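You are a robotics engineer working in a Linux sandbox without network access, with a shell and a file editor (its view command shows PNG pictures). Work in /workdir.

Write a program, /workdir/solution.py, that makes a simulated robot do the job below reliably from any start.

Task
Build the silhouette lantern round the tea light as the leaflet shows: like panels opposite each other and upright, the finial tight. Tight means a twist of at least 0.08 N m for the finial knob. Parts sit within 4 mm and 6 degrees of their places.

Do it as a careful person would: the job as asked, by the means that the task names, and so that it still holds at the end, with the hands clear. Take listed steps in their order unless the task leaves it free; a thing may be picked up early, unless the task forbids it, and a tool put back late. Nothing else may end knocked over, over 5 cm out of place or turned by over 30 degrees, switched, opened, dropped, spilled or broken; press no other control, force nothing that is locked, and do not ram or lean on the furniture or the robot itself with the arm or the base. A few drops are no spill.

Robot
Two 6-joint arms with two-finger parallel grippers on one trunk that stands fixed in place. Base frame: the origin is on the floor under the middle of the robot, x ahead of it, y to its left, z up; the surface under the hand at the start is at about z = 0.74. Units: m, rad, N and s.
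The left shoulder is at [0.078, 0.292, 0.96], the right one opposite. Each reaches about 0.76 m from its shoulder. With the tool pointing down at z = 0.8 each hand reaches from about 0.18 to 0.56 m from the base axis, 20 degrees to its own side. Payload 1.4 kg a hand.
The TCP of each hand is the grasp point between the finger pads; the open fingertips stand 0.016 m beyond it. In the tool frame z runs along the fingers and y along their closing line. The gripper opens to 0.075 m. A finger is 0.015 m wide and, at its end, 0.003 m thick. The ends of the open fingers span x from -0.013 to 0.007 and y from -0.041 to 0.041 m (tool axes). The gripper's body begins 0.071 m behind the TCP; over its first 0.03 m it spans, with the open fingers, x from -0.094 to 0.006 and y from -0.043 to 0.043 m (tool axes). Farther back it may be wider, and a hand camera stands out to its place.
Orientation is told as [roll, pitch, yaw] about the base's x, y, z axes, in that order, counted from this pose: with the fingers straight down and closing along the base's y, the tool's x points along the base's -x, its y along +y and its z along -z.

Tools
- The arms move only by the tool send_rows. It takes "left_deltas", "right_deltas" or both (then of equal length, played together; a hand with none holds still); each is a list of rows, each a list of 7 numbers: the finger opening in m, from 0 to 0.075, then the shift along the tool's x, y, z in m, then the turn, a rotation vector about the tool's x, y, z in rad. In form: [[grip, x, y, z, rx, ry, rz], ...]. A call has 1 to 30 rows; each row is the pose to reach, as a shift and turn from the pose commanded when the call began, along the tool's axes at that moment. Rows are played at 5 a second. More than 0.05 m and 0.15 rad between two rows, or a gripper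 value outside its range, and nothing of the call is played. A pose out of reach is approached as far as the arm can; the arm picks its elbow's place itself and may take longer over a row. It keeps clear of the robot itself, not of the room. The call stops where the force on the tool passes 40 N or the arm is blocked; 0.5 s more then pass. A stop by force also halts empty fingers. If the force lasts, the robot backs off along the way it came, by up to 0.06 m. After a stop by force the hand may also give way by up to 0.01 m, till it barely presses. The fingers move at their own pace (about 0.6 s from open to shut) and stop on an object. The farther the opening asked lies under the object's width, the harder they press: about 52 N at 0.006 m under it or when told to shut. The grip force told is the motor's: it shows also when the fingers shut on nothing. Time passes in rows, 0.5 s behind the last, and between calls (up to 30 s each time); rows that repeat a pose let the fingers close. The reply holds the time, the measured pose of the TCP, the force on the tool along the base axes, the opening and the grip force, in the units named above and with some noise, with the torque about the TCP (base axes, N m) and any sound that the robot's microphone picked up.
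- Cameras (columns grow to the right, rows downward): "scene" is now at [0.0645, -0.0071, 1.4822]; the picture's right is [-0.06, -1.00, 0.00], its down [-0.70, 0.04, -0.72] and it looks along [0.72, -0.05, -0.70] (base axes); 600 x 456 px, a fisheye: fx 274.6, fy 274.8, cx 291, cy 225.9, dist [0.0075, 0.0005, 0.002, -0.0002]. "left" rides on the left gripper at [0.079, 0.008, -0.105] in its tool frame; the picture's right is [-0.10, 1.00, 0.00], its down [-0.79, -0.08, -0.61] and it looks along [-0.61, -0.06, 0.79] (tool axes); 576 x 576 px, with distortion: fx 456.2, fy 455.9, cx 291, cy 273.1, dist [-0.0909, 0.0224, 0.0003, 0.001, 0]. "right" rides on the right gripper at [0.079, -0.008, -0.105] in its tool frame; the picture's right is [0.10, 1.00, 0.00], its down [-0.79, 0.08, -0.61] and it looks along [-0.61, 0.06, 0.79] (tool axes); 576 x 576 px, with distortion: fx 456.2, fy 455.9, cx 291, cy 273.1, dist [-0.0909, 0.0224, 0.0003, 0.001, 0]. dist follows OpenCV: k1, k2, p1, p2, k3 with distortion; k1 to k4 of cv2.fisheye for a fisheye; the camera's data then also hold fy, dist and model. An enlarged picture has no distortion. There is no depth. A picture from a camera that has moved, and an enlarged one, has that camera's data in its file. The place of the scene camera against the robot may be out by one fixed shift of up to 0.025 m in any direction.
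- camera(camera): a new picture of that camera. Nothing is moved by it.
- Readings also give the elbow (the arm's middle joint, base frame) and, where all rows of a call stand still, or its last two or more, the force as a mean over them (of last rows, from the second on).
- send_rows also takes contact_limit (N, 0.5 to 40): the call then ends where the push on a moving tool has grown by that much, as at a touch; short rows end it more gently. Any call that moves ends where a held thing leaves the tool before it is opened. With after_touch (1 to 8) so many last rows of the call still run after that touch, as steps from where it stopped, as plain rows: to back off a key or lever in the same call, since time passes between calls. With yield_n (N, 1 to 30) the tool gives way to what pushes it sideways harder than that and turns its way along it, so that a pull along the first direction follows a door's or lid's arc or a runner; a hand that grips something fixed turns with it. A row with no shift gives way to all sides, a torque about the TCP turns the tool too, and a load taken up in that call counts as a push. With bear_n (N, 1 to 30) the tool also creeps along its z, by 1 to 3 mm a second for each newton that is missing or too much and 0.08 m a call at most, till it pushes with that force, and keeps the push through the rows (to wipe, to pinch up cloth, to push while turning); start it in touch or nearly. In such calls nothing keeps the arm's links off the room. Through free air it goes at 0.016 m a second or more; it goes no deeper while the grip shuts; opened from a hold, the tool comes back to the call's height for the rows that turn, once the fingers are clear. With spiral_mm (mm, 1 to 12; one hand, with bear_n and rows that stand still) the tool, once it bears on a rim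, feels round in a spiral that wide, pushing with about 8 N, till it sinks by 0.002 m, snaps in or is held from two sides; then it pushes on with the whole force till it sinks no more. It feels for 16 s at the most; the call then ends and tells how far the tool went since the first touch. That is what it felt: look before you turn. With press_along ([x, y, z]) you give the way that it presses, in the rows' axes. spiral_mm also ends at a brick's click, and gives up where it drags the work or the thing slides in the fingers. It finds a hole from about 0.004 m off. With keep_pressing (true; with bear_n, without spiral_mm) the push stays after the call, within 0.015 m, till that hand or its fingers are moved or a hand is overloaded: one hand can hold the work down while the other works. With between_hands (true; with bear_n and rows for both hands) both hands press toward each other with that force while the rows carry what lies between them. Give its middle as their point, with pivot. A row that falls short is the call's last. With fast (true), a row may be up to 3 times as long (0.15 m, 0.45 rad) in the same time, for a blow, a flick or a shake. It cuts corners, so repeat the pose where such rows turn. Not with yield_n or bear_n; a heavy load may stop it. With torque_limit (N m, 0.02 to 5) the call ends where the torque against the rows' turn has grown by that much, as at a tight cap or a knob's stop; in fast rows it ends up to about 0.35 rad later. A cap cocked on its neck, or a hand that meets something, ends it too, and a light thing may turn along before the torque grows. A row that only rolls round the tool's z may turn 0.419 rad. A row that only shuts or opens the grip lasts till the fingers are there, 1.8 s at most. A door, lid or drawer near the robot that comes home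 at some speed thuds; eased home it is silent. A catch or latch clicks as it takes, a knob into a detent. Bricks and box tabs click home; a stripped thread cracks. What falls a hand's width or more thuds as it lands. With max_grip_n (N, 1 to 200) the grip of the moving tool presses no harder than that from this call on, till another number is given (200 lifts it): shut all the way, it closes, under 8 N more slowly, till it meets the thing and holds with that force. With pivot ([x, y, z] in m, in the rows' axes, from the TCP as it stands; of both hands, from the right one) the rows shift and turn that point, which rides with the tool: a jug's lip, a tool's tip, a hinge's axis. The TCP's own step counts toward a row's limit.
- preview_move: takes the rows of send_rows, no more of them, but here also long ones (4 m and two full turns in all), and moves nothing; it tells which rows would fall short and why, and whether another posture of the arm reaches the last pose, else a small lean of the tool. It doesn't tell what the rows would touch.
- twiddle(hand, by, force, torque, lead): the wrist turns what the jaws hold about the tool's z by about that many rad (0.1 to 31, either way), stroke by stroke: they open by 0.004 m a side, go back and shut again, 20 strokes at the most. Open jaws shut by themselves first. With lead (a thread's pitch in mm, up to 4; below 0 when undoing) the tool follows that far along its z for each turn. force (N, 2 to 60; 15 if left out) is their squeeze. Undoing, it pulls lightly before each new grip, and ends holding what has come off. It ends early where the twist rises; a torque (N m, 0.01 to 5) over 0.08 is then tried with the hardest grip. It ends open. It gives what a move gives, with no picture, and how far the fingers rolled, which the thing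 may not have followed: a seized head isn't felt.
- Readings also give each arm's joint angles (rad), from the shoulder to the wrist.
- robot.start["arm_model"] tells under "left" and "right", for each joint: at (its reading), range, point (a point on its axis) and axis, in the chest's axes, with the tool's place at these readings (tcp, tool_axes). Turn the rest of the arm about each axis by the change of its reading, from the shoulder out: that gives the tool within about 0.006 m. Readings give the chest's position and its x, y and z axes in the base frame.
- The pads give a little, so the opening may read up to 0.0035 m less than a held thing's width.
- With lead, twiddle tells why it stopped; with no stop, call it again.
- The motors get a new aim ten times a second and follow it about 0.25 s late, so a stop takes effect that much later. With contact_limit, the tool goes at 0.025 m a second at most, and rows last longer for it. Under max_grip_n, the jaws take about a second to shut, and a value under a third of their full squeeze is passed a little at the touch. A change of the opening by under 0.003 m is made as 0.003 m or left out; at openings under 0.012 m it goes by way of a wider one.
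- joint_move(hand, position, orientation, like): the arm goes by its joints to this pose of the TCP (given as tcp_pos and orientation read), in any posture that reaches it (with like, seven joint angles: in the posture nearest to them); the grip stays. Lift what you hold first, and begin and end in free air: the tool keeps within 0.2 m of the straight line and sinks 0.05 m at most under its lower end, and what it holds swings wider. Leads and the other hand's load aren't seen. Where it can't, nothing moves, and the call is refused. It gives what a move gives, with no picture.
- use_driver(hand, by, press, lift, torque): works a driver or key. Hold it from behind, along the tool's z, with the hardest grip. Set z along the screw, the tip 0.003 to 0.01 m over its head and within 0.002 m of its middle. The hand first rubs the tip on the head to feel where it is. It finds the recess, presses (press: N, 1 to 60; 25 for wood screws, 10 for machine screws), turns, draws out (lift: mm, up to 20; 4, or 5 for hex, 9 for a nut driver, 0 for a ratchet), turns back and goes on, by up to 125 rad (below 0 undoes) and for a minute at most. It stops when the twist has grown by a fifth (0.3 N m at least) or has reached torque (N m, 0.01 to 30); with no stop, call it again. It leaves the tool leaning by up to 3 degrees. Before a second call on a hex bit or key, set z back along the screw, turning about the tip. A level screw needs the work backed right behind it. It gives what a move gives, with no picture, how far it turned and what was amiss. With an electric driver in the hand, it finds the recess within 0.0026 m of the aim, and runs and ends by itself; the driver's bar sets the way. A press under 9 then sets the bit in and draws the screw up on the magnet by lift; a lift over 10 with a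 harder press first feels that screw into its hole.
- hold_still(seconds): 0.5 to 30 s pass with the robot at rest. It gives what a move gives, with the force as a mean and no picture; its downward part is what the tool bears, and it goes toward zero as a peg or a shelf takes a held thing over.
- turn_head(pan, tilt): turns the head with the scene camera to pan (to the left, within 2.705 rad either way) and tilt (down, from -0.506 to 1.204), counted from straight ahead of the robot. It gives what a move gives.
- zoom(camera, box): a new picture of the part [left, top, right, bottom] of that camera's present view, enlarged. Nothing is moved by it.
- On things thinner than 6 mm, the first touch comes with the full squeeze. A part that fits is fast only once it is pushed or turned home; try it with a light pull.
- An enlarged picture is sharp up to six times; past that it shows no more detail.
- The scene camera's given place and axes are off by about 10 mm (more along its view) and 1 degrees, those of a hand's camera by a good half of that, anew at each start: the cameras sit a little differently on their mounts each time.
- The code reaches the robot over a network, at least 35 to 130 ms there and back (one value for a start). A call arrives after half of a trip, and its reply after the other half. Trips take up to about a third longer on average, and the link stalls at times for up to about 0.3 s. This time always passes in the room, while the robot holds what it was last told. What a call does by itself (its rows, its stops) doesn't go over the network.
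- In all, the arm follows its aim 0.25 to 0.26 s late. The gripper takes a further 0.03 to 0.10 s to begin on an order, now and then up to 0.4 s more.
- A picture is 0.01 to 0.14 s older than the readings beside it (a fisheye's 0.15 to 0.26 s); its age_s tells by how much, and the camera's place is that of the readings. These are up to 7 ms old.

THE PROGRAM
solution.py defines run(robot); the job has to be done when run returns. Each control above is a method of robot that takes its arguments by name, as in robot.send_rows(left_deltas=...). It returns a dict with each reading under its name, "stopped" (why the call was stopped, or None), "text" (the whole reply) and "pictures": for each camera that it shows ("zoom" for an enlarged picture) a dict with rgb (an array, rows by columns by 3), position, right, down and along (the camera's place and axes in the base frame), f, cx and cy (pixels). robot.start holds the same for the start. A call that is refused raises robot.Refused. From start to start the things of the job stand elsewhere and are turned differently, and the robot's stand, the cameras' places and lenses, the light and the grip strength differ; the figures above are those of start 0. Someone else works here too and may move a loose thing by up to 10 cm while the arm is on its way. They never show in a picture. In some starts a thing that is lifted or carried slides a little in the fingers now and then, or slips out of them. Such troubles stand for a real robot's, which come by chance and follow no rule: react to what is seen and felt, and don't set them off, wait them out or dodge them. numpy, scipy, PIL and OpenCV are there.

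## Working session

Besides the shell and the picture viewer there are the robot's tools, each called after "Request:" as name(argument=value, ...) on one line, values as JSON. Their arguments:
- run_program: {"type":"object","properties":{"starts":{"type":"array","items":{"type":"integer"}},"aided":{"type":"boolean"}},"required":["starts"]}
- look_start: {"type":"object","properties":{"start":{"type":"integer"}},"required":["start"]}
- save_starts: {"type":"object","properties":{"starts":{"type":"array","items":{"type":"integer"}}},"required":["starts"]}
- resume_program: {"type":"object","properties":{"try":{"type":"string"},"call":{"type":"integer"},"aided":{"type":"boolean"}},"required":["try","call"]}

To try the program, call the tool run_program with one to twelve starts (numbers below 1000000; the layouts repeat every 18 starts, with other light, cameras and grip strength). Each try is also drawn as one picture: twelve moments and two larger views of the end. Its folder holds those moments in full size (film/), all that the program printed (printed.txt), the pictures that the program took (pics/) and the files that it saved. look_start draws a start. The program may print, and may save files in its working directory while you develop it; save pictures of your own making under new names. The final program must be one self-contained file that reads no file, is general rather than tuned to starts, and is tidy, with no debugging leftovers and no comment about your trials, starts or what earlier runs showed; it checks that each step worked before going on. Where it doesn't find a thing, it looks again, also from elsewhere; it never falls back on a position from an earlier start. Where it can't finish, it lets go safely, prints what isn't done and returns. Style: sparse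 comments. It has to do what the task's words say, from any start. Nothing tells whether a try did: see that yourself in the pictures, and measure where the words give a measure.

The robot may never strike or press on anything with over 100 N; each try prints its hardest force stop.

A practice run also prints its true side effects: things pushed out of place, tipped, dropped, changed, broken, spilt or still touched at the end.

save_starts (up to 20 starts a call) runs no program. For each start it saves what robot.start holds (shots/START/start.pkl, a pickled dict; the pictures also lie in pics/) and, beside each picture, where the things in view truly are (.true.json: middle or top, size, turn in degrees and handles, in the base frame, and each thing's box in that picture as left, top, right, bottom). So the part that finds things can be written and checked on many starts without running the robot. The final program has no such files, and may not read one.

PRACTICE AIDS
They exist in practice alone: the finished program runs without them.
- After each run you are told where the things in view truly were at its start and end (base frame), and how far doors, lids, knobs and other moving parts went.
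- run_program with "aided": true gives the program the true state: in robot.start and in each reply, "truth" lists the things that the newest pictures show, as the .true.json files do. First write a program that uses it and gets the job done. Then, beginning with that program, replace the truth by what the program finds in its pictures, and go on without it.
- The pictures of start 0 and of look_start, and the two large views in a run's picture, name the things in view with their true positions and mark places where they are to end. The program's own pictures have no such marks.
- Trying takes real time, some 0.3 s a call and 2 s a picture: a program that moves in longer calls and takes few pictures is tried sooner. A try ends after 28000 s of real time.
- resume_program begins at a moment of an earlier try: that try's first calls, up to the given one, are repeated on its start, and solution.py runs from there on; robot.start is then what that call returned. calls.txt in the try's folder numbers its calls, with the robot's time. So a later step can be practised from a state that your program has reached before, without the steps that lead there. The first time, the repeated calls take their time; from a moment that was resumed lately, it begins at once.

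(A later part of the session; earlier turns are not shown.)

```bash
cd /workdir && cat src/f_room.py src/g_parts.py src/h_bench.py
```

```text
# ---------------------------------------------------------------- keeping clear

def placed(shape, T):
    R = T[:3, :3]
    return [(apply(T, points), np.c_[planes[:, :3] @ R.T, planes[:, 3] - planes[:, :3] @ R.T @ T[:3, 3]])
            for points, planes in zip(shape.pieces, shape.planes)]


@lru_cache(None)
def beam(length):
    return Shape([box((-34, length + 34), (-36, 36), (-34, 34))])


def limbs(arm, q):
    """Upper arm, forearm and the two parts of the wrist."""
    _, axes, points = arm.links(q + arm.errors[:6])
    points, pieces = points + arm.errors[6:9], []
    wrist = points[4] + axes[4] * ((points[5] - points[4]) @ axes[4])
    for a, b in ((points[1], points[2]), (points[2], points[3]), (points[3], wrist), (wrist, points[4])):
        x = unit(b - a)
        pieces += placed(beam(round(np.linalg.norm(b - a) / MM)), pose(a, np.c_[x, axes[1], np.cross(x, axes[1])]))
    return pieces


class Room:
    """What one arm has to keep clear of."""

    def __init__(self, arm, bodies, other=None):
        self.arm, self.known = arm, {}
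        self.pieces = [p for b in bodies if arm.hand not in b.chain() for p in placed(b.shape, b.world())]
        if other:
            self.pieces += limbs(other, other.q)
        self.low = np.array([p.min(0) for p, _ in self.pieces])
        self.high = np.array([p.max(0) for p, _ in self.pieces])

    def distance(self, pieces, enough=0.05):
        least = enough
        for points, planes in pieces:
            apart = np.maximum(self.low - points.max(0), points.min(0) - self.high).max(1)
            for k in np.flatnonzero(apart < least):
                corners, faces = self.pieces[k]
                least = min(least, max(apart[k], ((points @ faces[:, :3].T).min(0) + faces[:, 3]).max(),
                                       ((corners @ planes[:, :3].T).min(0) + planes[:, 3]).max()))
        return least

    def clearance(self, q, opening=None):
        """The least distance of the arm from the rest: as it is, or without a load at this opening."""
        arm, T = self.arm, self.arm.tool(q)
        pieces = placed(arm.hand.shape if opening is None else gripper_shape(round(opening / MM)), T)
        if arm.load and opening is None:
            pieces += placed(arm.load.shape, T @ arm.load.T)
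        folded = min(np.hypot(*(points[:, :2] - arm.points[0, :2] - arm.errors[6:8]).T).min() for points, _ in pieces[:4]) - 0.09
        return min(self.distance(pieces + limbs(arm, q)), folded)

    def trouble(self, T, opening):
        """How awkward a pose of the hand is; inf where it can't be taken."""
        key = (T.round(4) + 0.0).tobytes(), opening
            q = self.arm.joints(T, margin=0.04)
            clearance = -1 if q is None else self.clearance(q, opening)
            self.known[key] = np.inf if clearance < 1.5 * MM else (
                3 * max(0, 1 - clearance / 0.012) ** 2 + 3 * max(0, 1 - self.arm.leeway(q) / 0.25) ** 2)

    def troubles(self, poses, opening):
        total = 0
        for T in poses:
            total += self.trouble(T, opening) if total < np.inf else 0
        return total

    def steps(self, a, b):
        n = int(np.abs((b - a) * [0.5, 0.5, 0.4, 0.3, 0.3, 0.15]).max() / 0.014) + 1
        return np.linspace(a, b, n + 1)[1:]

    def route(self, start, goal, margin=0.025):
        """Joint positions to pass on a clear way, or None."""
        arm = self.arm
        ends = [(arm.tool(q), self.clearance(q)) for q in (start, goal)]

        def clear(a, b):
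            for q in self.steps(a, b)[::-1]:
                T = arm.tool(q)
                need = min(c - MM + 0.2 * np.linalg.norm(gap(T, E) * LEVER) for E, c in ends)
                if self.clearance(q) < min(need, margin):
                    return False
            return True

        if clear(start, goal):
            return [goal]
        rng, nodes = np.random.default_rng(1), [start, goal]
        for k in range(40):
            T = ends[k % 2][0] if k < 16 else arm.tool(start + rng.random() * (goal - start))
            size = 0.3 + k / 30
            back = unit((arm.points[0] - T[:3, 3]) * [1, 1, 0])
            shift = EZ * rng.uniform(0.04, 0.16) + back * rng.uniform(0, 0.08) + rng.normal(size=3) * 0.03
            q = arm.joints(nudged(T, np.r_[shift, np.cross(EZ, back) * rng.uniform(0, 0.3)] * size))
            if q is not None and self.clearance(q) > margin:
                nodes.append(q)
        cost = np.array([[np.linalg.norm((a - b) * [1, 1, 1, 0.6, 0.6, 0.3]) + 0.15 for a in nodes] for b in nodes])
        tried = set()
        while True:
            total, before = dijkstra(cost, indices=0, return_predecessors=True)
            if np.isinf(total[1]):
                return None
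            way = [1]
            while way[0]:
                way.insert(0, before[way[0]])
            for a, b in zip(way, way[1:]):
                if (a, b) not in tried and not clear(nodes[a], nodes[b]):
                    cost[a, b] = cost[b, a] = 0
                    break
                tried.add((a, b))
            else:
                return [nodes[k] for k in way[1:]]


# ---------------------------------------------------------------- parts, grips and the poses of each fitting

LEANS = (0, 10, 20, 30, 40, 50, -10, -20)
QUARTERS = [turn(k * 90 * DEG * EZ) for k in range(4)]
POST_TILT, ROOF_SEAT, STUD_TOP = 14, 81 * MM, 55 * MM


def grips(height, leans=LEANS, shifts=(0,), yaws=(0,)):
    """Costs and poses of the hand on an upright part, the lowest corner of the fingertips at this height."""
    return [((lean / 35) ** 2 - 0.02 * x,
             pose(R=turn(yaw * DEG * EZ)) @ pose(np.array([x, 0, height + 7 * abs(np.sin(lean * DEG))]) * MM,
                                                 upright(0, lean * DEG)) @ pose([0.001, 0, -0.016]))
            for lean in leans for x in shifts for yaw in yaws]


class Rest:
    """A way to stand on the board: its pose there, the turn after which it looks the same, a step of that turn,
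    and how far the pose is in doubt (mm, mrad)."""

    def __init__(self, T, period, step, spread, stand=None):
        self.T, self.period, self.step, self.spread = T, period * DEG, step * DEG, np.array(spread, float)
        self.stand = stand


RESTS = {
    BASE: [Rest(pose(BASE_HEIGHT * EZ), 90, 2.5, [5, 5, 0.1, 0.1, 0.1, 50])],
    POST: [Rest(pose(), 90, 15, [3, 3, 0.1, 5, 5, 200], Shape([box((-15, 15), (-15, 15), (0, 24))]))],
    PANEL: [Rest(pose(R=turn(a * DEG * EX)), 180, 3, [3, 3, 0.1, 40, 0.1, 60], HOLDER) for a in (5, -5)],
    ROOF: [Rest(pose(), 90, 3, [5, 5, 0.1, 0.1, 0.1, 50])],
    LIGHT: [Rest(pose(), 0, 1, [5, 5, 0.1, 0.1, 0.1, 0.1]),
            Rest(pose(-2 * MM * EZ, turn(25 * DEG * EY)), 360, 15, [5, 5, 0.1, 50, 50, 0.1])],
    FINIAL: [Rest(pose(), 0, 1, [5, 5, 0.1, 0.1, 0.1, 0.1])],
}


# The play of the posts in their sockets, and of the roof on them.
SWAYS = {POST: grid([0], [0], [0], span(0.036, 0.004), span(0.036, 0.004), [0]),
         ROOF: grid(span(0.004, 0.001), span(0.004, 0.001), [0], [0], [0], span(0.075, 0.015))}


class Kind:
    """count: in the kit; turns: how many turns about z leave it the same; width: between the fingers; rise: the lift that frees it;
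    force: of the grip; slack and play: how far its pose is in doubt where it stands and in the hand."""

    def __init__(self, shape, count, turns, holds, width, rise, force, slack, play):
        self.count = count
        self.shape, self.holds, self.width, self.rise, self.force = shape, holds, width * MM, rise * MM, force
        self.turns = [pose(R=turn(2 * np.pi * k / turns * EZ)) for k in range(turns)]
        self.slack, self.play = np.array(slack, float), np.array(play, float)
        self.wide, self.free = self.width + 18 * MM, self.width + 11 * MM


KINDS = {
    "tea light": Kind(LIGHT, 1, 24, grips(8), 38, 45, 15, [4, 4, 0.7, 5, 5, 0.1], [3, 2, 3, 20, 40, 0.1]),
    "post": Kind(POST, 4, 4, grips(78), 12, 35, 55, [4, 4, 0.5, 8, 8, 2], [3, 0.7, 3, 8, 30, 0.2]),
    "panel": Kind(PANEL, 4, 2, grips(64, LEANS[:6], (0, -7, -14)), 2.4, 30, 45, [3, 3, 0.3, 20, 2, 10],
                  [3, 0.7, 3, 6, 30, 6]),
    "roof": Kind(ROOF, 1, 4, grips(33, yaws=range(0, 90, 15)), 28, 45, 45, [4, 4, 1, 5, 5, 30], [3, 3, 3, 30, 30, 30]),
    "finial": Kind(FINIAL, 1, 24, grips(10), 26, 45, 20, [4, 4, 0.7, 5, 5, 0.1], [3, 2, 3, 15, 40, 0.1]),
}


class Part(Frame):
    def __init__(self, name, T):
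        super().__init__(T, shape=KINDS[name].shape)
        self.name, self.figure, self.fitted, self.seat = name, None, False, None

    @property
    def kind(self):
        return KINDS[self.name]


def post_pose(socket, way, slack, height, tilt=POST_TILT):
    """A post leaning towards a corner of its socket, with its low corner slack short of it at a height (mm)."""
    corner = 5.7 * MM * way
    lean = turn(np.cross(EZ, unit(way)) * tilt * DEG)
    return socket @ pose(corner + (height * EZ - slack * way) * MM, lean) @ pose(-corner)


def panel_pose(slot, x, y, z, roll=0, swing=0):
    """A panel with its first corner at x, y, z (mm) of the slot, the other corner raised and swung aside."""
    R = turn(swing * DEG * EZ) @ turn(-roll * DEG * EY)
    return slot @ pose(np.array([x, y, z]) * MM, R) @ pose(32.5 * MM * EX)


def light_uses(base):
    return [([base @ R, nudged(base @ R, 0.03 * EZ)], base @ R) for R in KINDS["tea light"].turns]


def post_uses(base, corner):
    sockets = [base @ pose(corner, R) for R in QUARTERS]
    return [([post_pose(socket, way, 3.5, 18), nudged(socket, 0.005 * EZ), nudged(socket, -0.02 * EZ)], (socket, way))
            for socket in sockets for way in np.sign(CORNERS)]


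def panel_uses(base, side):
    slots = [base @ pose(side * SOCKET, R) for R in QUARTERS if abs(R[:, 0] @ side) < 0.5]
    return [([slot, panel_pose(slot, -26.5, 0, 100, 12), panel_pose(slot, -32.5, 0, 80)], slot) for slot in slots]


def roof_uses(base):
    seats = [base @ pose(ROOF_SEAT * EZ, R) for R in QUARTERS]
    return [([T, nudged(T, 0.025 * EZ)], T) for T in seats]


def finial_uses(top):
    poses = [top @ R for R in KINDS["finial"].turns]
    return [([nudged(T, 0.02 * EZ), T @ pose(R=turn(-0.7 * EZ)), T @ pose(R=turn(0.7 * EZ))], T) for T in poses]


# ---------------------------------------------------------------- looking and moving

def note(*words):
    pass


def corners_of(body):
    return apply(body.world(), np.vstack(body.shape.pieces))


class Bench:
    def __init__(self, robot):
        self.robot = robot
        self.arms = [Arm(robot, "left"), Arm(robot, "right")]
        self.things, self.trunk = [], Frame(np.eye(4), shape=TRUNK)
        self.base = self.head = self.area = self.rack = None

    def other(self, arm):
        return self.arms[arm is self.arms[0]]

    def bodies(self):
        return self.things + [arm.hand for arm in self.arms] + [self.trunk]

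    def room(self, arm):
        return Room(arm, self.bodies(), self.other(arm))

    def apart(self, arm, q):
        other = self.other(arm)
        return Room(arm, [other.hand], other).distance(placed(arm.hand.shape, arm.tool(q)) + limbs(arm, q), 0.1)

    def travel(self, arm, q):
        if q is None:
            raise Failed("a pose is out of reach")
        if np.abs(q - arm.q).max() < 0.01:
            return
        room = self.room(arm)
        way = room.route(arm.q, q) or room.route(arm.q, q, 0.012)
        if way is None:
            raise Failed("no clear way for the %s arm" % arm.name)
        path = np.vstack([room.steps(a, b) for a, b in zip([arm.q] + way, way)])
        keep = sorted({0, *range(1, len(path), 2), *range(max(len(path) - 3, 0), len(path))})
        if np.abs(q - arm.q).max() > 0.4:
            arm.patch = np.eye(4)
        if not arm.follow(list(path[keep])):
            raise Failed("the %s arm was stopped on its way" % arm.name)

    def park(self, arm):
        self.travel(arm, arm.joints(pose([0.24, arm.side * 0.42, 1.0], upright(0, 0))))

    def go(self, arm, T):
        """Takes the hand to a pose, after the other arm has made way if it has to."""
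        q = arm.joints(T)
        if q is not None and (self.apart(arm, q) < 0.05 or self.room(arm).route(arm.q, q) is None):
            self.park(self.other(arm))
        self.travel(arm, q)

    def measure(self, views, free, reach, fixed=()):
        """Fits the frames in free, each within its spread, to the edges of those and the fixed bodies."""
        for frame, spread in free.items():
            frame.spread = np.asarray(spread, float) * MM
        shown = [b for b in [*free, *fixed] if b.shape and len(b.shape.edges)]
        fit(views, self.bodies(), reach, [(v, b) for v in views for b in shown])
        for frame in free:
            frame.spread = None
        return min(b.support for b in shown)

    def anchor(self, arm, reach=0.012, spread=(10, 10, 10, 30, 30, 30)):
        """Finds the hand's true pose from the base in its picture."""
        view = arm.view(corners_of(self.base), reach + 0.004)
        if self.measure([view], {arm.hand: spread}, reach, [self.base]) < 0.5:
            arm.note(arm.reply)
            return False
        arm.learn(self.base.support > 0.8 and self.base.shares[view][1] > 90)
        return True

    def gauge(self, arm):
        """Measures the first joint's backlash: how far the hand stays behind on turning to and fro."""
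        lags = []
        for way in (1, -1):
            arm.follow([arm.q + way * k * np.eye(6)[0] for k in (0.02, 0.035, 0.04)])
            expected = arm.modelled(arm.q, arm.errors)
            view = arm.view(corners_of(self.base), 0.012)
            if self.measure([view], {arm.hand: [3, 3, 3, 10, 10, 10]}, 0.008, [self.base]) > 0.7:
                seen = apply(expected @ inv(arm.hand.T), self.base.T[:3, 3]) - arm.points[0]
                lags.append(np.arctan2(seen[1], seen[0]) * arm.axes[0, 2])
        arm.lash = np.clip((lags[0] - lags[1]) / 2, 0, 0.012) if len(lags) == 2 else 0.003
        arm.sightings, arm.bearing = [], np.inf
        arm.note(arm.reply)
        self.anchor(arm)

    def lookouts(self, arm, point, distances, clear=0.035, count=400):
        """Clear joint positions from which the hand's camera has a point in view."""
        room, rng, found = self.room(arm), np.random.default_rng(0), []
        bearing = np.arctan2(*(point - arm.points[0])[1::-1])
        for _ in range(count):
            yaw, lean, roll, up, aside = rng.uniform([-70, -10, -15, 18, -14], [70, 60, 15, 32, 14]) * DEG
            R = upright(bearing + yaw, lean) @ turn(roll * EX)
            sight = unit(np.array([-np.tan(up), np.tan(aside), 1]))
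            q = arm.joints(pose(point - R @ (arm.eye.T[:3, 3] + rng.uniform(*distances) * sight), R), margin=0.08)
            if q is not None and room.clearance(q) > clear:
                found.append(q)
        return found

    def unseen(self, arm, q, points):
        """The share of these points that the hand's camera would miss from there."""
        hand = Frame(arm.tool(q), shape=arm.hand.shape)
        eye = hand.T @ arm.eye.T
        P = apply(inv(eye), points)
        missed = np.abs(P[:, :2]).max(1) > 0.56 * P[:, 2]
        for body in self.bodies():
            missed |= ray_hits(eye[:3, 3], points, hand if body is arm.hand else body, 0) < 0.97
        return missed.mean()

    def marks(self):
        return apply(self.base.T, np.r_[CORNERS, 1.5 * np.array(CORNERS)] + 2 * MM * EZ)

    def tune(self, arm):
        """Learns how the arm's readings are off, from looks at the base in widely different postures."""
        point, visited = self.base.T[:3, 3], [arm.q]
        for _ in range(10):
            first = not arm.sightings
            found = [q for q in self.lookouts(arm, point, (0.22, 0.42), 0.049 if len(arm.sightings) < 2 else 0.035)
                     if unit(apply(arm.tool(q), arm.eye.T[:3, 3]) - point)[2] > 0.48
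                     and min(np.abs(q - v).max() for v in visited) > 0.1 and self.unseen(arm, q, self.marks()) < 0.2]
            if len(arm.sightings) >= 6 or not found:
                break
            if first:
                visited.append(max(found, key=lambda q: arm.tool(q)[2, 3] + 0.3 * min(arm.leeway(q), 0.3)))
            else:
                visited.append(max(found, key=lambda q: min(np.linalg.norm(q - v) for v in visited[1:])))
            try:
                self.travel(arm, visited[-1])
            except Failed:
                continue
            if self.anchor(arm, *((0.06, (25, 25, 25, 80, 80, 80)) if first else (0.02,))) and first:
                self.gauge(arm)
        self.park(arm)
        if len(arm.sightings) < 3:
            raise Failed("the %s hand's camera doesn't find the base" % arm.name)

    def watch(self, worker, points):
        """Brings the other hand's camera to where it sees these points across the worker's own view."""
        arm, middle = self.other(worker), points.mean(0)
        own = unit((middle - worker.eye.world()[:3, 3]) * [1, 1, 0])
        if arm.grip < OPEN:
            arm.set_grip(OPEN)

        def fault(q):
            way = middle - apply(arm.tool(q), arm.eye.T[:3, 3])
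            return (self.unseen(arm, q, points) + 0.7 * self.unseen(arm, q, self.marks()) + 0.5 * np.linalg.norm(way)
                    + 0.5 * (unit(way * [1, 1, 0]) @ own) ** 2 + 0.3 * abs(unit(way)[2] + 0.5)
                    + 3 * max(0, 0.08 - self.apart(arm, q)))

        found = self.lookouts(arm, (middle + self.base.T[:3, 3]) / 2, (0.26, 0.44))
        for cost, q in sorted((fault(q), tuple(q)) for q in found)[:6]:
            if fault(arm.q) < cost + 0.12:
                return
            try:
                self.travel(arm, np.array(q))
            except Failed:
                continue
            self.anchor(arm)
            note("watch", len(found), cost, self.base.support)
            return
        raise Failed("no place to watch from")

    def look(self, points, free=None, held=None, doubt=0.12):
        """Pictures of both hands: finds the hands from the base, then the held part and the free bodies.
        The held part is taken to have slid where another place in the hand scores better by doubt."""
        free = {**{arm.hand: [1, 1, 1, 3, 3, 3] for arm in self.arms}, **(free or {})}
        views = [arm.view(np.r_[corners_of(self.base)[1::2], points], 0.008) for arm in self.arms]
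        self.measure(views, {arm.hand: [3, 3, 3, 8, 8, 8] for arm in self.arms}, 0.005, [self.base])
        for body in free:
            if body.shape in SWAYS and body.fitted:
                body.T = body.seat
                body.T = inv(self.base.T) @ seek(views, body, self.bodies(), body.world() @ SWAYS[body.shape])[0]
        if held:
            free[held] = held.kind.play / 2
        self.measure(views, free, 0.0025, [self.base])
        if held:
            hold = inv(held.T)[:3, 3] * [1, 0, 1]
            slips = grid(span(0.009, 0.0015), [0], span(0.012, 0.0015), [0], span(0.15, 0.025), [0])
            _, present = seek(views, held, self.bodies(), held.world()[None])
            found, best = seek(views, held, self.bodies(), held.world() @ pose(hold) @ slips @ pose(-hold))
            if best > present + 0.01:
                note("slid?", present, best, twist_of(inv(held.world()) @ found) * 1000)
            if best > present + doubt:
                held.T = inv(held.parent.T) @ found
                self.measure(views, free, 0.0025, [self.base])
        for arm in self.arms:
            arm.learn(False)
        return views

    def open_room(self, arm, part):
        return Room(arm, [b for b in self.things if b is not part and b.shape not in (BOARD, BASE, HOLES)] + [self.trunk])

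    def best_use(self, room, part, grip, uses):
        costs = [(room.troubles([P @ grip for P in poses], part.kind.free), use) for poses, use in uses]
        return min(costs, key=lambda t: t[0])

    def plan(self, part, uses):
        """The least awkward arm, turn of the part, grip and use; a use has poses that the part is to take."""
        best, kind = (np.inf, None), part.kind
        for arm in self.arms:
            room = self.open_room(arm, part)
            for first, grip in sorted(kind.holds, key=lambda g: g[0]):
                if first >= best[0]:
                    break
                take = put = np.inf, None
                for R in kind.turns:
                    T = part.T @ R @ grip
                    reach = np.linalg.norm(T[:3, 3] - arm.points[1])
                    if reach < 0.62 and abs(T[2, 1]) < 0.2:
                        poses = [nudged(T, h * kind.rise * EZ) for h in (0, 0.5, 1)]
                        take = min(take, (3 * reach + room.troubles(poses, kind.wide), R), key=lambda t: t[0])
                if first + take[0] < best[0]:
                    put = self.best_use(room, part, grip, uses)
                if first + take[0] + put[0] < best[0]:
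                    best = first + take[0] + put[0], (arm, take[1], grip, put[1])
        if best[1] is None:
            raise Failed("no way to take and place the " + part.name)
        return best[1]
```

```bash
cd /workdir && cat src/h_survey.py src/j_run.py
```

```text
# ---------------------------------------------------------------- finding the kit with the scene camera

def panorama(robot, f=1250.0):
    """One sharp pinhole picture of the work area, put together from enlarged parts."""
    lens = robot.camera(camera="scene")["pictures"]["scene"]
    eye = told_pose(lens)
    P = apply(inv(eye), box((150, 720), (-540, 540), (750,)))
    low, high = (P[:, :2] / P[:, 2:]).min(0), (P[:, :2] / P[:, 2:]).max(0)
    rgb = np.zeros((*((high - low) * f).astype(int)[::-1], 3), np.uint8)
    for rows in np.array_split(np.arange(rgb.shape[0]), 2):
        for columns in np.array_split(np.arange(rgb.shape[1]), 4):
            xy = np.stack(np.meshgrid(columns, rows), -1) / f + low
            rim = xy[::len(rows) // 2 - 1, ::len(columns) // 2 - 1].reshape(-1, 2)
            corners = framing(lens, eye, apply(eye, np.c_[rim, np.ones(len(rim))]), 0.008)
            tile = robot.zoom(camera="scene", box=corners)["pictures"]["zoom"]
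            at = [xy[..., 1] * tile["f"] + tile["cy"], xy[..., 0] * tile["f"] + tile["cx"]]
            for k in range(3):
                rgb[rows[:, None], columns, k] = ndi.map_coordinates(tile["rgb"][..., k], at, order=1, mode="nearest")
    return dict(tile, rgb=rgb, f=f, cx=-low[0] * f, cy=-low[1] * f)


@lru_cache(1)
def colour_masks(view):
    r, g, b = np.moveaxis(view.soft ** 2, -1, 0)
    red, blue = r / g, b / g
    green = (red < 0.86) & (g > 24)
    level = np.median(g[green]) if green.any() else 60
    plain, warm = (np.abs(red - 1.03) < 0.16) & (blue > 0.75), (red > 0.8) & (blue < 0.4)
    black = np.maximum(r, g) < 0.4 * level
    return {"green": green, "grey": plain & (g > 0.5 * level), "white": plain & (g > 1.3 * level), "black": black,
            "lit": ~black, "warm": warm, "copper": red > 1.6, "brass": warm & (np.abs(red - 1.32) < 0.3)}


def rim_of(mask):
    """Pixels on the outline of the mask's largest patch."""
    labels, count = ndi.label(ndi.binary_opening(mask, iterations=2))
    if count == 0:
        return np.zeros((0, 2))
    patch = ndi.binary_fill_holes(labels == 1 + np.bincount(labels.ravel())[1:].argmax())
    return np.argwhere(patch & ~ndi.binary_erosion(patch))[:, ::-1].astype(float)


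def ground(view, uv, height):
    origin, rays = view.eye.world()[:3, 3], view.rays(uv)
    return origin + rays * (height - origin[2]) / rays[..., 2:]


def find_board(view):
    """The board's pose. The view's camera is set right so that the board lies level."""
    rim, told = rim_of(colour_masks(view)["green"])[::8], view.eye.T
    if len(rim) < 100:
        return None
    rim = rim[(np.c_[rim, np.ones(len(rim))] @ ConvexHull(rim).equations.T).max(1) > -6]
    middle = np.mean(np.percentile(ground(view, rim, BOARD_TOP), [2, 98], axis=0), 0)

    def board(x):
        return pose(middle + [x[6], x[7], 0], turn(x[8] * EZ))

    def misses(x):
        view.eye.T = nudged(told, x[:6])
        beyond = (np.abs(apply(inv(board(x)), ground(view, rim, BOARD_TOP))[:, :2]) - BOARD_HALF).max(1)
        return np.r_[beyond / MM, x[:6] / 0.015, x[8] / 0.01]

    x = np.zeros(9)
    for scale in (3, 1):
        x = least_squares(misses, x, loss="cauchy", f_scale=scale, x_scale=0.01).x
    return board(x) if (np.abs(misses(x)) < 2).mean() > 0.7 else None


def find_leaflet(view, board):
    """The leaflet stands behind the board: a slab that leans back from its white front edge."""
    white = colour_masks(view)["white"].copy()
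    uv = np.argwhere(white)
    P = apply(inv(board), ground(view, uv[:, ::-1], TABLE_TOP))
    white[tuple(uv[(P[:, 0] < BOARD_HALF[0]) | (np.abs(P[:, 1]) > BOARD_HALF[1] + 0.05)].T)] = False
    rim = ground(view, rim_of(ndi.binary_closing(white, iterations=3)), TABLE_TOP)
    if len(rim) < 300:
        return Frame(board @ pose([0.19, 0, 0], turn(15 * DEG * EY)), shape=LEAFLET)
    hull = rim[ConvexHull(rim[:, :2]).vertices]
    a, b = max(zip(hull, np.roll(hull, -1, 0)), key=lambda edge: edge[0][1] - edge[1][1])
    R = turn(np.arctan2(b[0] - a[0], a[1] - b[1]) * EZ)
    along = (rim - a) @ R[:, 1]
    return Frame(pose(a + R[:, 1] * (along.min() + along.max()) / 2, R @ turn(15 * DEG * EY)), shape=LEAFLET)


def covered(view, bodies):
    mask = Image.new("1", tuple(view.size))
    for body in bodies:
        for piece in body.shape.pieces:
            P = apply(body.world(), piece)
            uv = view.pixels(P[apply(inv(view.eye.world()), P)[:, 2] > 0.02])
            if len(uv) > 2:
                ImageDraw.Draw(mask).polygon([tuple(p) for p in uv[ConvexHull(uv, qhull_options="QJ").vertices]], 1)
    return np.array(mask)


def colour_share(view, masks, look, points):
    uv = view.pixels(points)
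    at = np.clip(uv.astype(int), 0, view.size - 1)
    return np.minimum((masks[look[0]][at[..., 1], at[..., 0]] * view.holds(uv, 0)).mean(-1) / look[2], 1)


def likely_poses(view, masks, looks, rest, area, count=10):
    """Where on and round the board the colours suit a thing that rests in this way."""
    board, leaflet = area
    xs, ys = (span(half + 0.11, 0.004) for half in BOARD_HALF)
    spots = apply(board, np.stack(np.meshgrid(xs, ys, [0], indexing="ij"), -1)[:, :, 0])
    behind = apply(inv(leaflet), spots)
    yaws, shares, found = np.arange(0, max(rest.period, 1e-6), 3 * rest.step), [], []
    for yaw in yaws:
        share = (behind[..., 0] < -0.01) | (np.abs(behind[..., 1]) > 0.24)
        for look in looks:
            share = share * colour_share(view, masks, look, spots[:, :, None] + apply(rest.T, look[1]) @ turn(yaw * EZ).T)
        shares.append(ndi.gaussian_filter(share, 0.7))
    shares = np.array(shares)
    while len(found) < count and shares.max() > 0.35:
        k, i, j = np.unravel_index(shares.argmax(), shares.shape)
        found.append(pose(spots[i, j], turn(yaws[k] * EZ)))
        shares[max(k - 1, 0):k + 2, np.linalg.norm(spots - spots[i, j], axis=-1) < 0.014] = 0
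    return found


def likeness(view, body, bodies):
    """How well a body that has just been fitted shows in colours and edges, from 0 to 1."""
    look = LOOKS[body.shape][0]
    points = apply(body.world(), look[1])
    shown = np.all([ray_hits(view.eye.world()[:3, 3], points, b, 2 * MM) > 1 for b in bodies if body not in b.chain()], 0)
    share = colour_share(view, colour_masks(view), look, points[shown]) if shown.mean() > 0.25 else 0
    hits, seen = body.shares.get(view, (0, 0))
    return share ** 0.5 * (seek([view], body, bodies, body.world()[None], 1.2)[1] * seen + hits) / (2 * seen + 24)


def search(view, body, area, known):
    """Moves the body to where it shows best among the known bodies; says whether that is well enough."""
    explained, best = covered(view, [b for b in known if body not in b.chain()]), (0.43, body.T, False)
    masks = {name: np.where(explained, 0.2 + 0.1 * mask, mask) for name, mask in colour_masks(view).items()}
    shifts = grid(span(0.009, 0.0015), span(0.009, 0.0015), [0], [0], [0], [0])
    for rest in RESTS[body.shape]:
        bodies = known + [body] + [Frame(np.eye(4), parent=body, shape=stand) for stand in [rest.stand] if stand]
        for spot in likely_poses(view, masks, LOOKS[body.shape], rest, area):
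            trials = []
            for yaw in span(min(4 * rest.step, rest.period / 2), rest.step):
                body.T = spot @ pose(R=turn(yaw * EZ)) @ rest.T
                trials.append(seek([view], body, bodies, shifts @ body.T, 1.2))
            body.T, body.spread = max(trials, key=lambda t: t[1])[0], rest.spread * MM
            fit([view], bodies, 0.002, [(view, body)])
            body.spread = None
            best = max(best, (likeness(view, body, bodies), body.T, True), key=lambda t: t[0])
    body.quality, body.T, found = best
    return found


def figure_of(view, panel):
    """A butterfly's wings cover what is bare paper beside a fir."""
    paper, metal, wings = (np.median(view.colours(view.pixels(apply(panel.world(), box(xs, (0,), zs))))[:, 2])
                           for xs, zs in (((-15, 15), (70, 74)), ((-3, 3), (40, 44)), ((-20, -17, 17, 20), (53, 56))))
    panel.ratio = (wings - metal) / (paper - metal)
    return "fir" if 2 * wings > paper + metal else "butterfly"


class Finder(Bench):
    def parts(self, name):
        return [b for b in self.things if isinstance(b, Part) and b.name == name]

    def overview(self):
        for arm in self.arms:
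            self.travel(arm, arm.wide)
        return View(panorama(self.robot), self.head)

    def known(self):
        return [b for b in self.bodies() if b.shape not in (BOARD, LEAFLET)]

    def find_more(self, view, name):
        while len(self.parts(name)) < KINDS[name].count:
            part = Part(name, np.eye(4))
            if not search(view, part, self.area, self.known()):
                break
            part.figure = figure_of(view, part) if name == "panel" else None
            note("found", name, part.figure, part.quality, getattr(part, "ratio", 0.0), gap(self.base.T, part.T) * 1000)
            self.things.append(part)

    def first_survey(self):
        """Sets up the world from the scene camera: the board, the leaflet, the base and the parts in their stands."""
        for arm in self.arms:
            arm.jump(arm.wide)
        self.base = Frame(np.eye(4), shape=BASE)
        for pan, tilt in ((0, 1.1), (0, 1.0), (0.25, 1.1), (-0.25, 1.1)):
            self.robot.turn_head(pan=pan, tilt=tilt)
            view = View(panorama(self.robot))
            board = find_board(view)
            if board is not None:
                leaflet = find_leaflet(view, board)
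                self.head, self.area = view.eye, (board, leaflet.T)
                if search(view, self.base, self.area, self.known()):
                    break
        else:
            raise Failed("the base isn't to be seen")
        self.base.T = squared(self.base.T, np.eye(4), 4)
        self.things = [self.base, Frame(np.eye(4), parent=self.base, shape=HOLES), Frame(board, shape=BOARD), leaflet]
        note("base", self.base.quality, twist_of(self.base.T) * 1000, "leaflet", gap(self.base.T, leaflet.T) * 1000)
        for name in ("roof", "post", "panel"):
            self.find_more(view, name)
        self.things += [Frame(pose(p.T[:3, 3], level_axes(p.T)), shape=HOLDER) for p in self.parts("panel")]
        feet = np.array([post.T[:3, 3] for post in self.parts("post")])
        if len(feet) > 1:
            along = np.linalg.svd(feet - feet.mean(0))[2][0]
            self.rack = pose(feet.mean(0), turn(np.arctan2(-along[0], along[1]) * EZ))
            self.things.append(Frame(self.rack, shape=RACK))
        self.find_parts(view)

    def find_parts(self, view):
        for name in ("roof", "post", "panel", "tea light", "finial"):
            self.find_more(view, name)
        for post in self.parts("post"):
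            if post.parent is None and self.rack is not None and abs(apply(inv(self.rack), post.T[:3, 3])[0]) < 0.006:
                post.T = pose(post.T[:3, 3], self.rack[:3, :3])

    def survey(self):
        """Finds the base and all the loose parts anew."""
        view, before = self.overview(), self.base.T
        self.things = [b for b in self.things if not isinstance(b, Part) or b.parent]
        search(view, self.base, self.area, [b for b in self.known() if b is not self.base])
        self.base.T = squared(self.base.T, before, 4)
        note("base moved", self.base.quality, gap(before, self.base.T) * 1000)
        if np.abs(gap(before, self.base.T) * [1, 1, 0, 0, 0, 0.05]).max() < 2 * MM:
            self.base.T = before
        self.find_parts(view)

    def loose(self, name, figure=None):
        """Parts of a kind that are yet to be fitted. Where none is known, the cameras look for one."""
        def found():
            return [p for p in self.parts(name) if not p.fitted and p.figure == figure]

        if not found():
            self.survey()
        for x, y in ((0.1, 0.25), (0.1, -0.25), (0.1, 0), (-0.1, 0.2), (-0.1, -0.2)):
            if found():
                break
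            arm, point = self.arms[y < 0], apply(self.area[0], [x, y, 0])
            patch = point + box((-80, 0, 80), (-80, 0, 80), (20,))
            for q in sorted(self.lookouts(arm, point, (0.25, 0.4)), key=lambda q: self.unseen(arm, q, patch))[:1]:
                self.travel(arm, q)
                self.find_more(arm.view(patch, 0.05), name)
        if not found():
            raise Failed("the %s isn't to be seen" % name)
        return found()


# ---------------------------------------------------------------- the job

class Job(Fitter):
    def __init__(self, robot):
        super().__init__(robot)
        self.steps = [("tea light", None, "fit_light", ())]
        self.steps += [("post", None, "fit_post", (corner,)) for corner in CORNERS]
        self.steps += [("panel", "fir", "fit_panel", (side,)) for side in (EX, -EX)]
        self.steps += [("panel", "butterfly", "fit_panel", (side,)) for side in (EY, -EY)]
        self.steps += [("roof", None, "fit_roof", ()), ("finial", None, "fit_finial", ())]

    def prepare(self):
        self.first_survey()
        for arm in self.arms:
            self.park(arm)
            if not arm.calibrate():
                self.travel(arm, arm.wide)
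                if not arm.calibrate():
                    raise Failed("the %s hand's camera doesn't show its fingers" % arm.name)
        for arm in self.arms:
            self.tune(arm)
            note("tuned", len(arm.sightings), arm.lash, arm.errors * 1000)
        self.trunk.T = pose(np.mean([arm.errors[6:9] for arm in self.arms], 0))

    def attempt(self, name, figure, method, place):
        def order(part):
            x, y, _ = part.world()[:3, 3] - self.base.T[:3, 3]
            return part.parent is None, -y if name == "post" else -x

        getattr(self, method)(min(self.loose(name, figure), key=order), *place)

    def recover(self, trouble):
        for arm in self.arms:
            if arm.load and isinstance(trouble, Dropped):
                self.things.remove(arm.load)
                arm.load = None
                arm.set_grip(OPEN)
        self.survey()

    def build(self):
        while self.steps:
            for left in (2, 1, 0):
                try:
                    self.attempt(*self.steps[0])
                    break
                except Failed as trouble:
                    note("TROUBLE", str(trouble))
                    if not left:
                        raise
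                    self.recover(trouble)
            self.steps.pop(0)
        for arm in self.arms:
            self.park(arm)


def run(robot):
    job = Job(robot)
    job.prepare()
    job.build()
```

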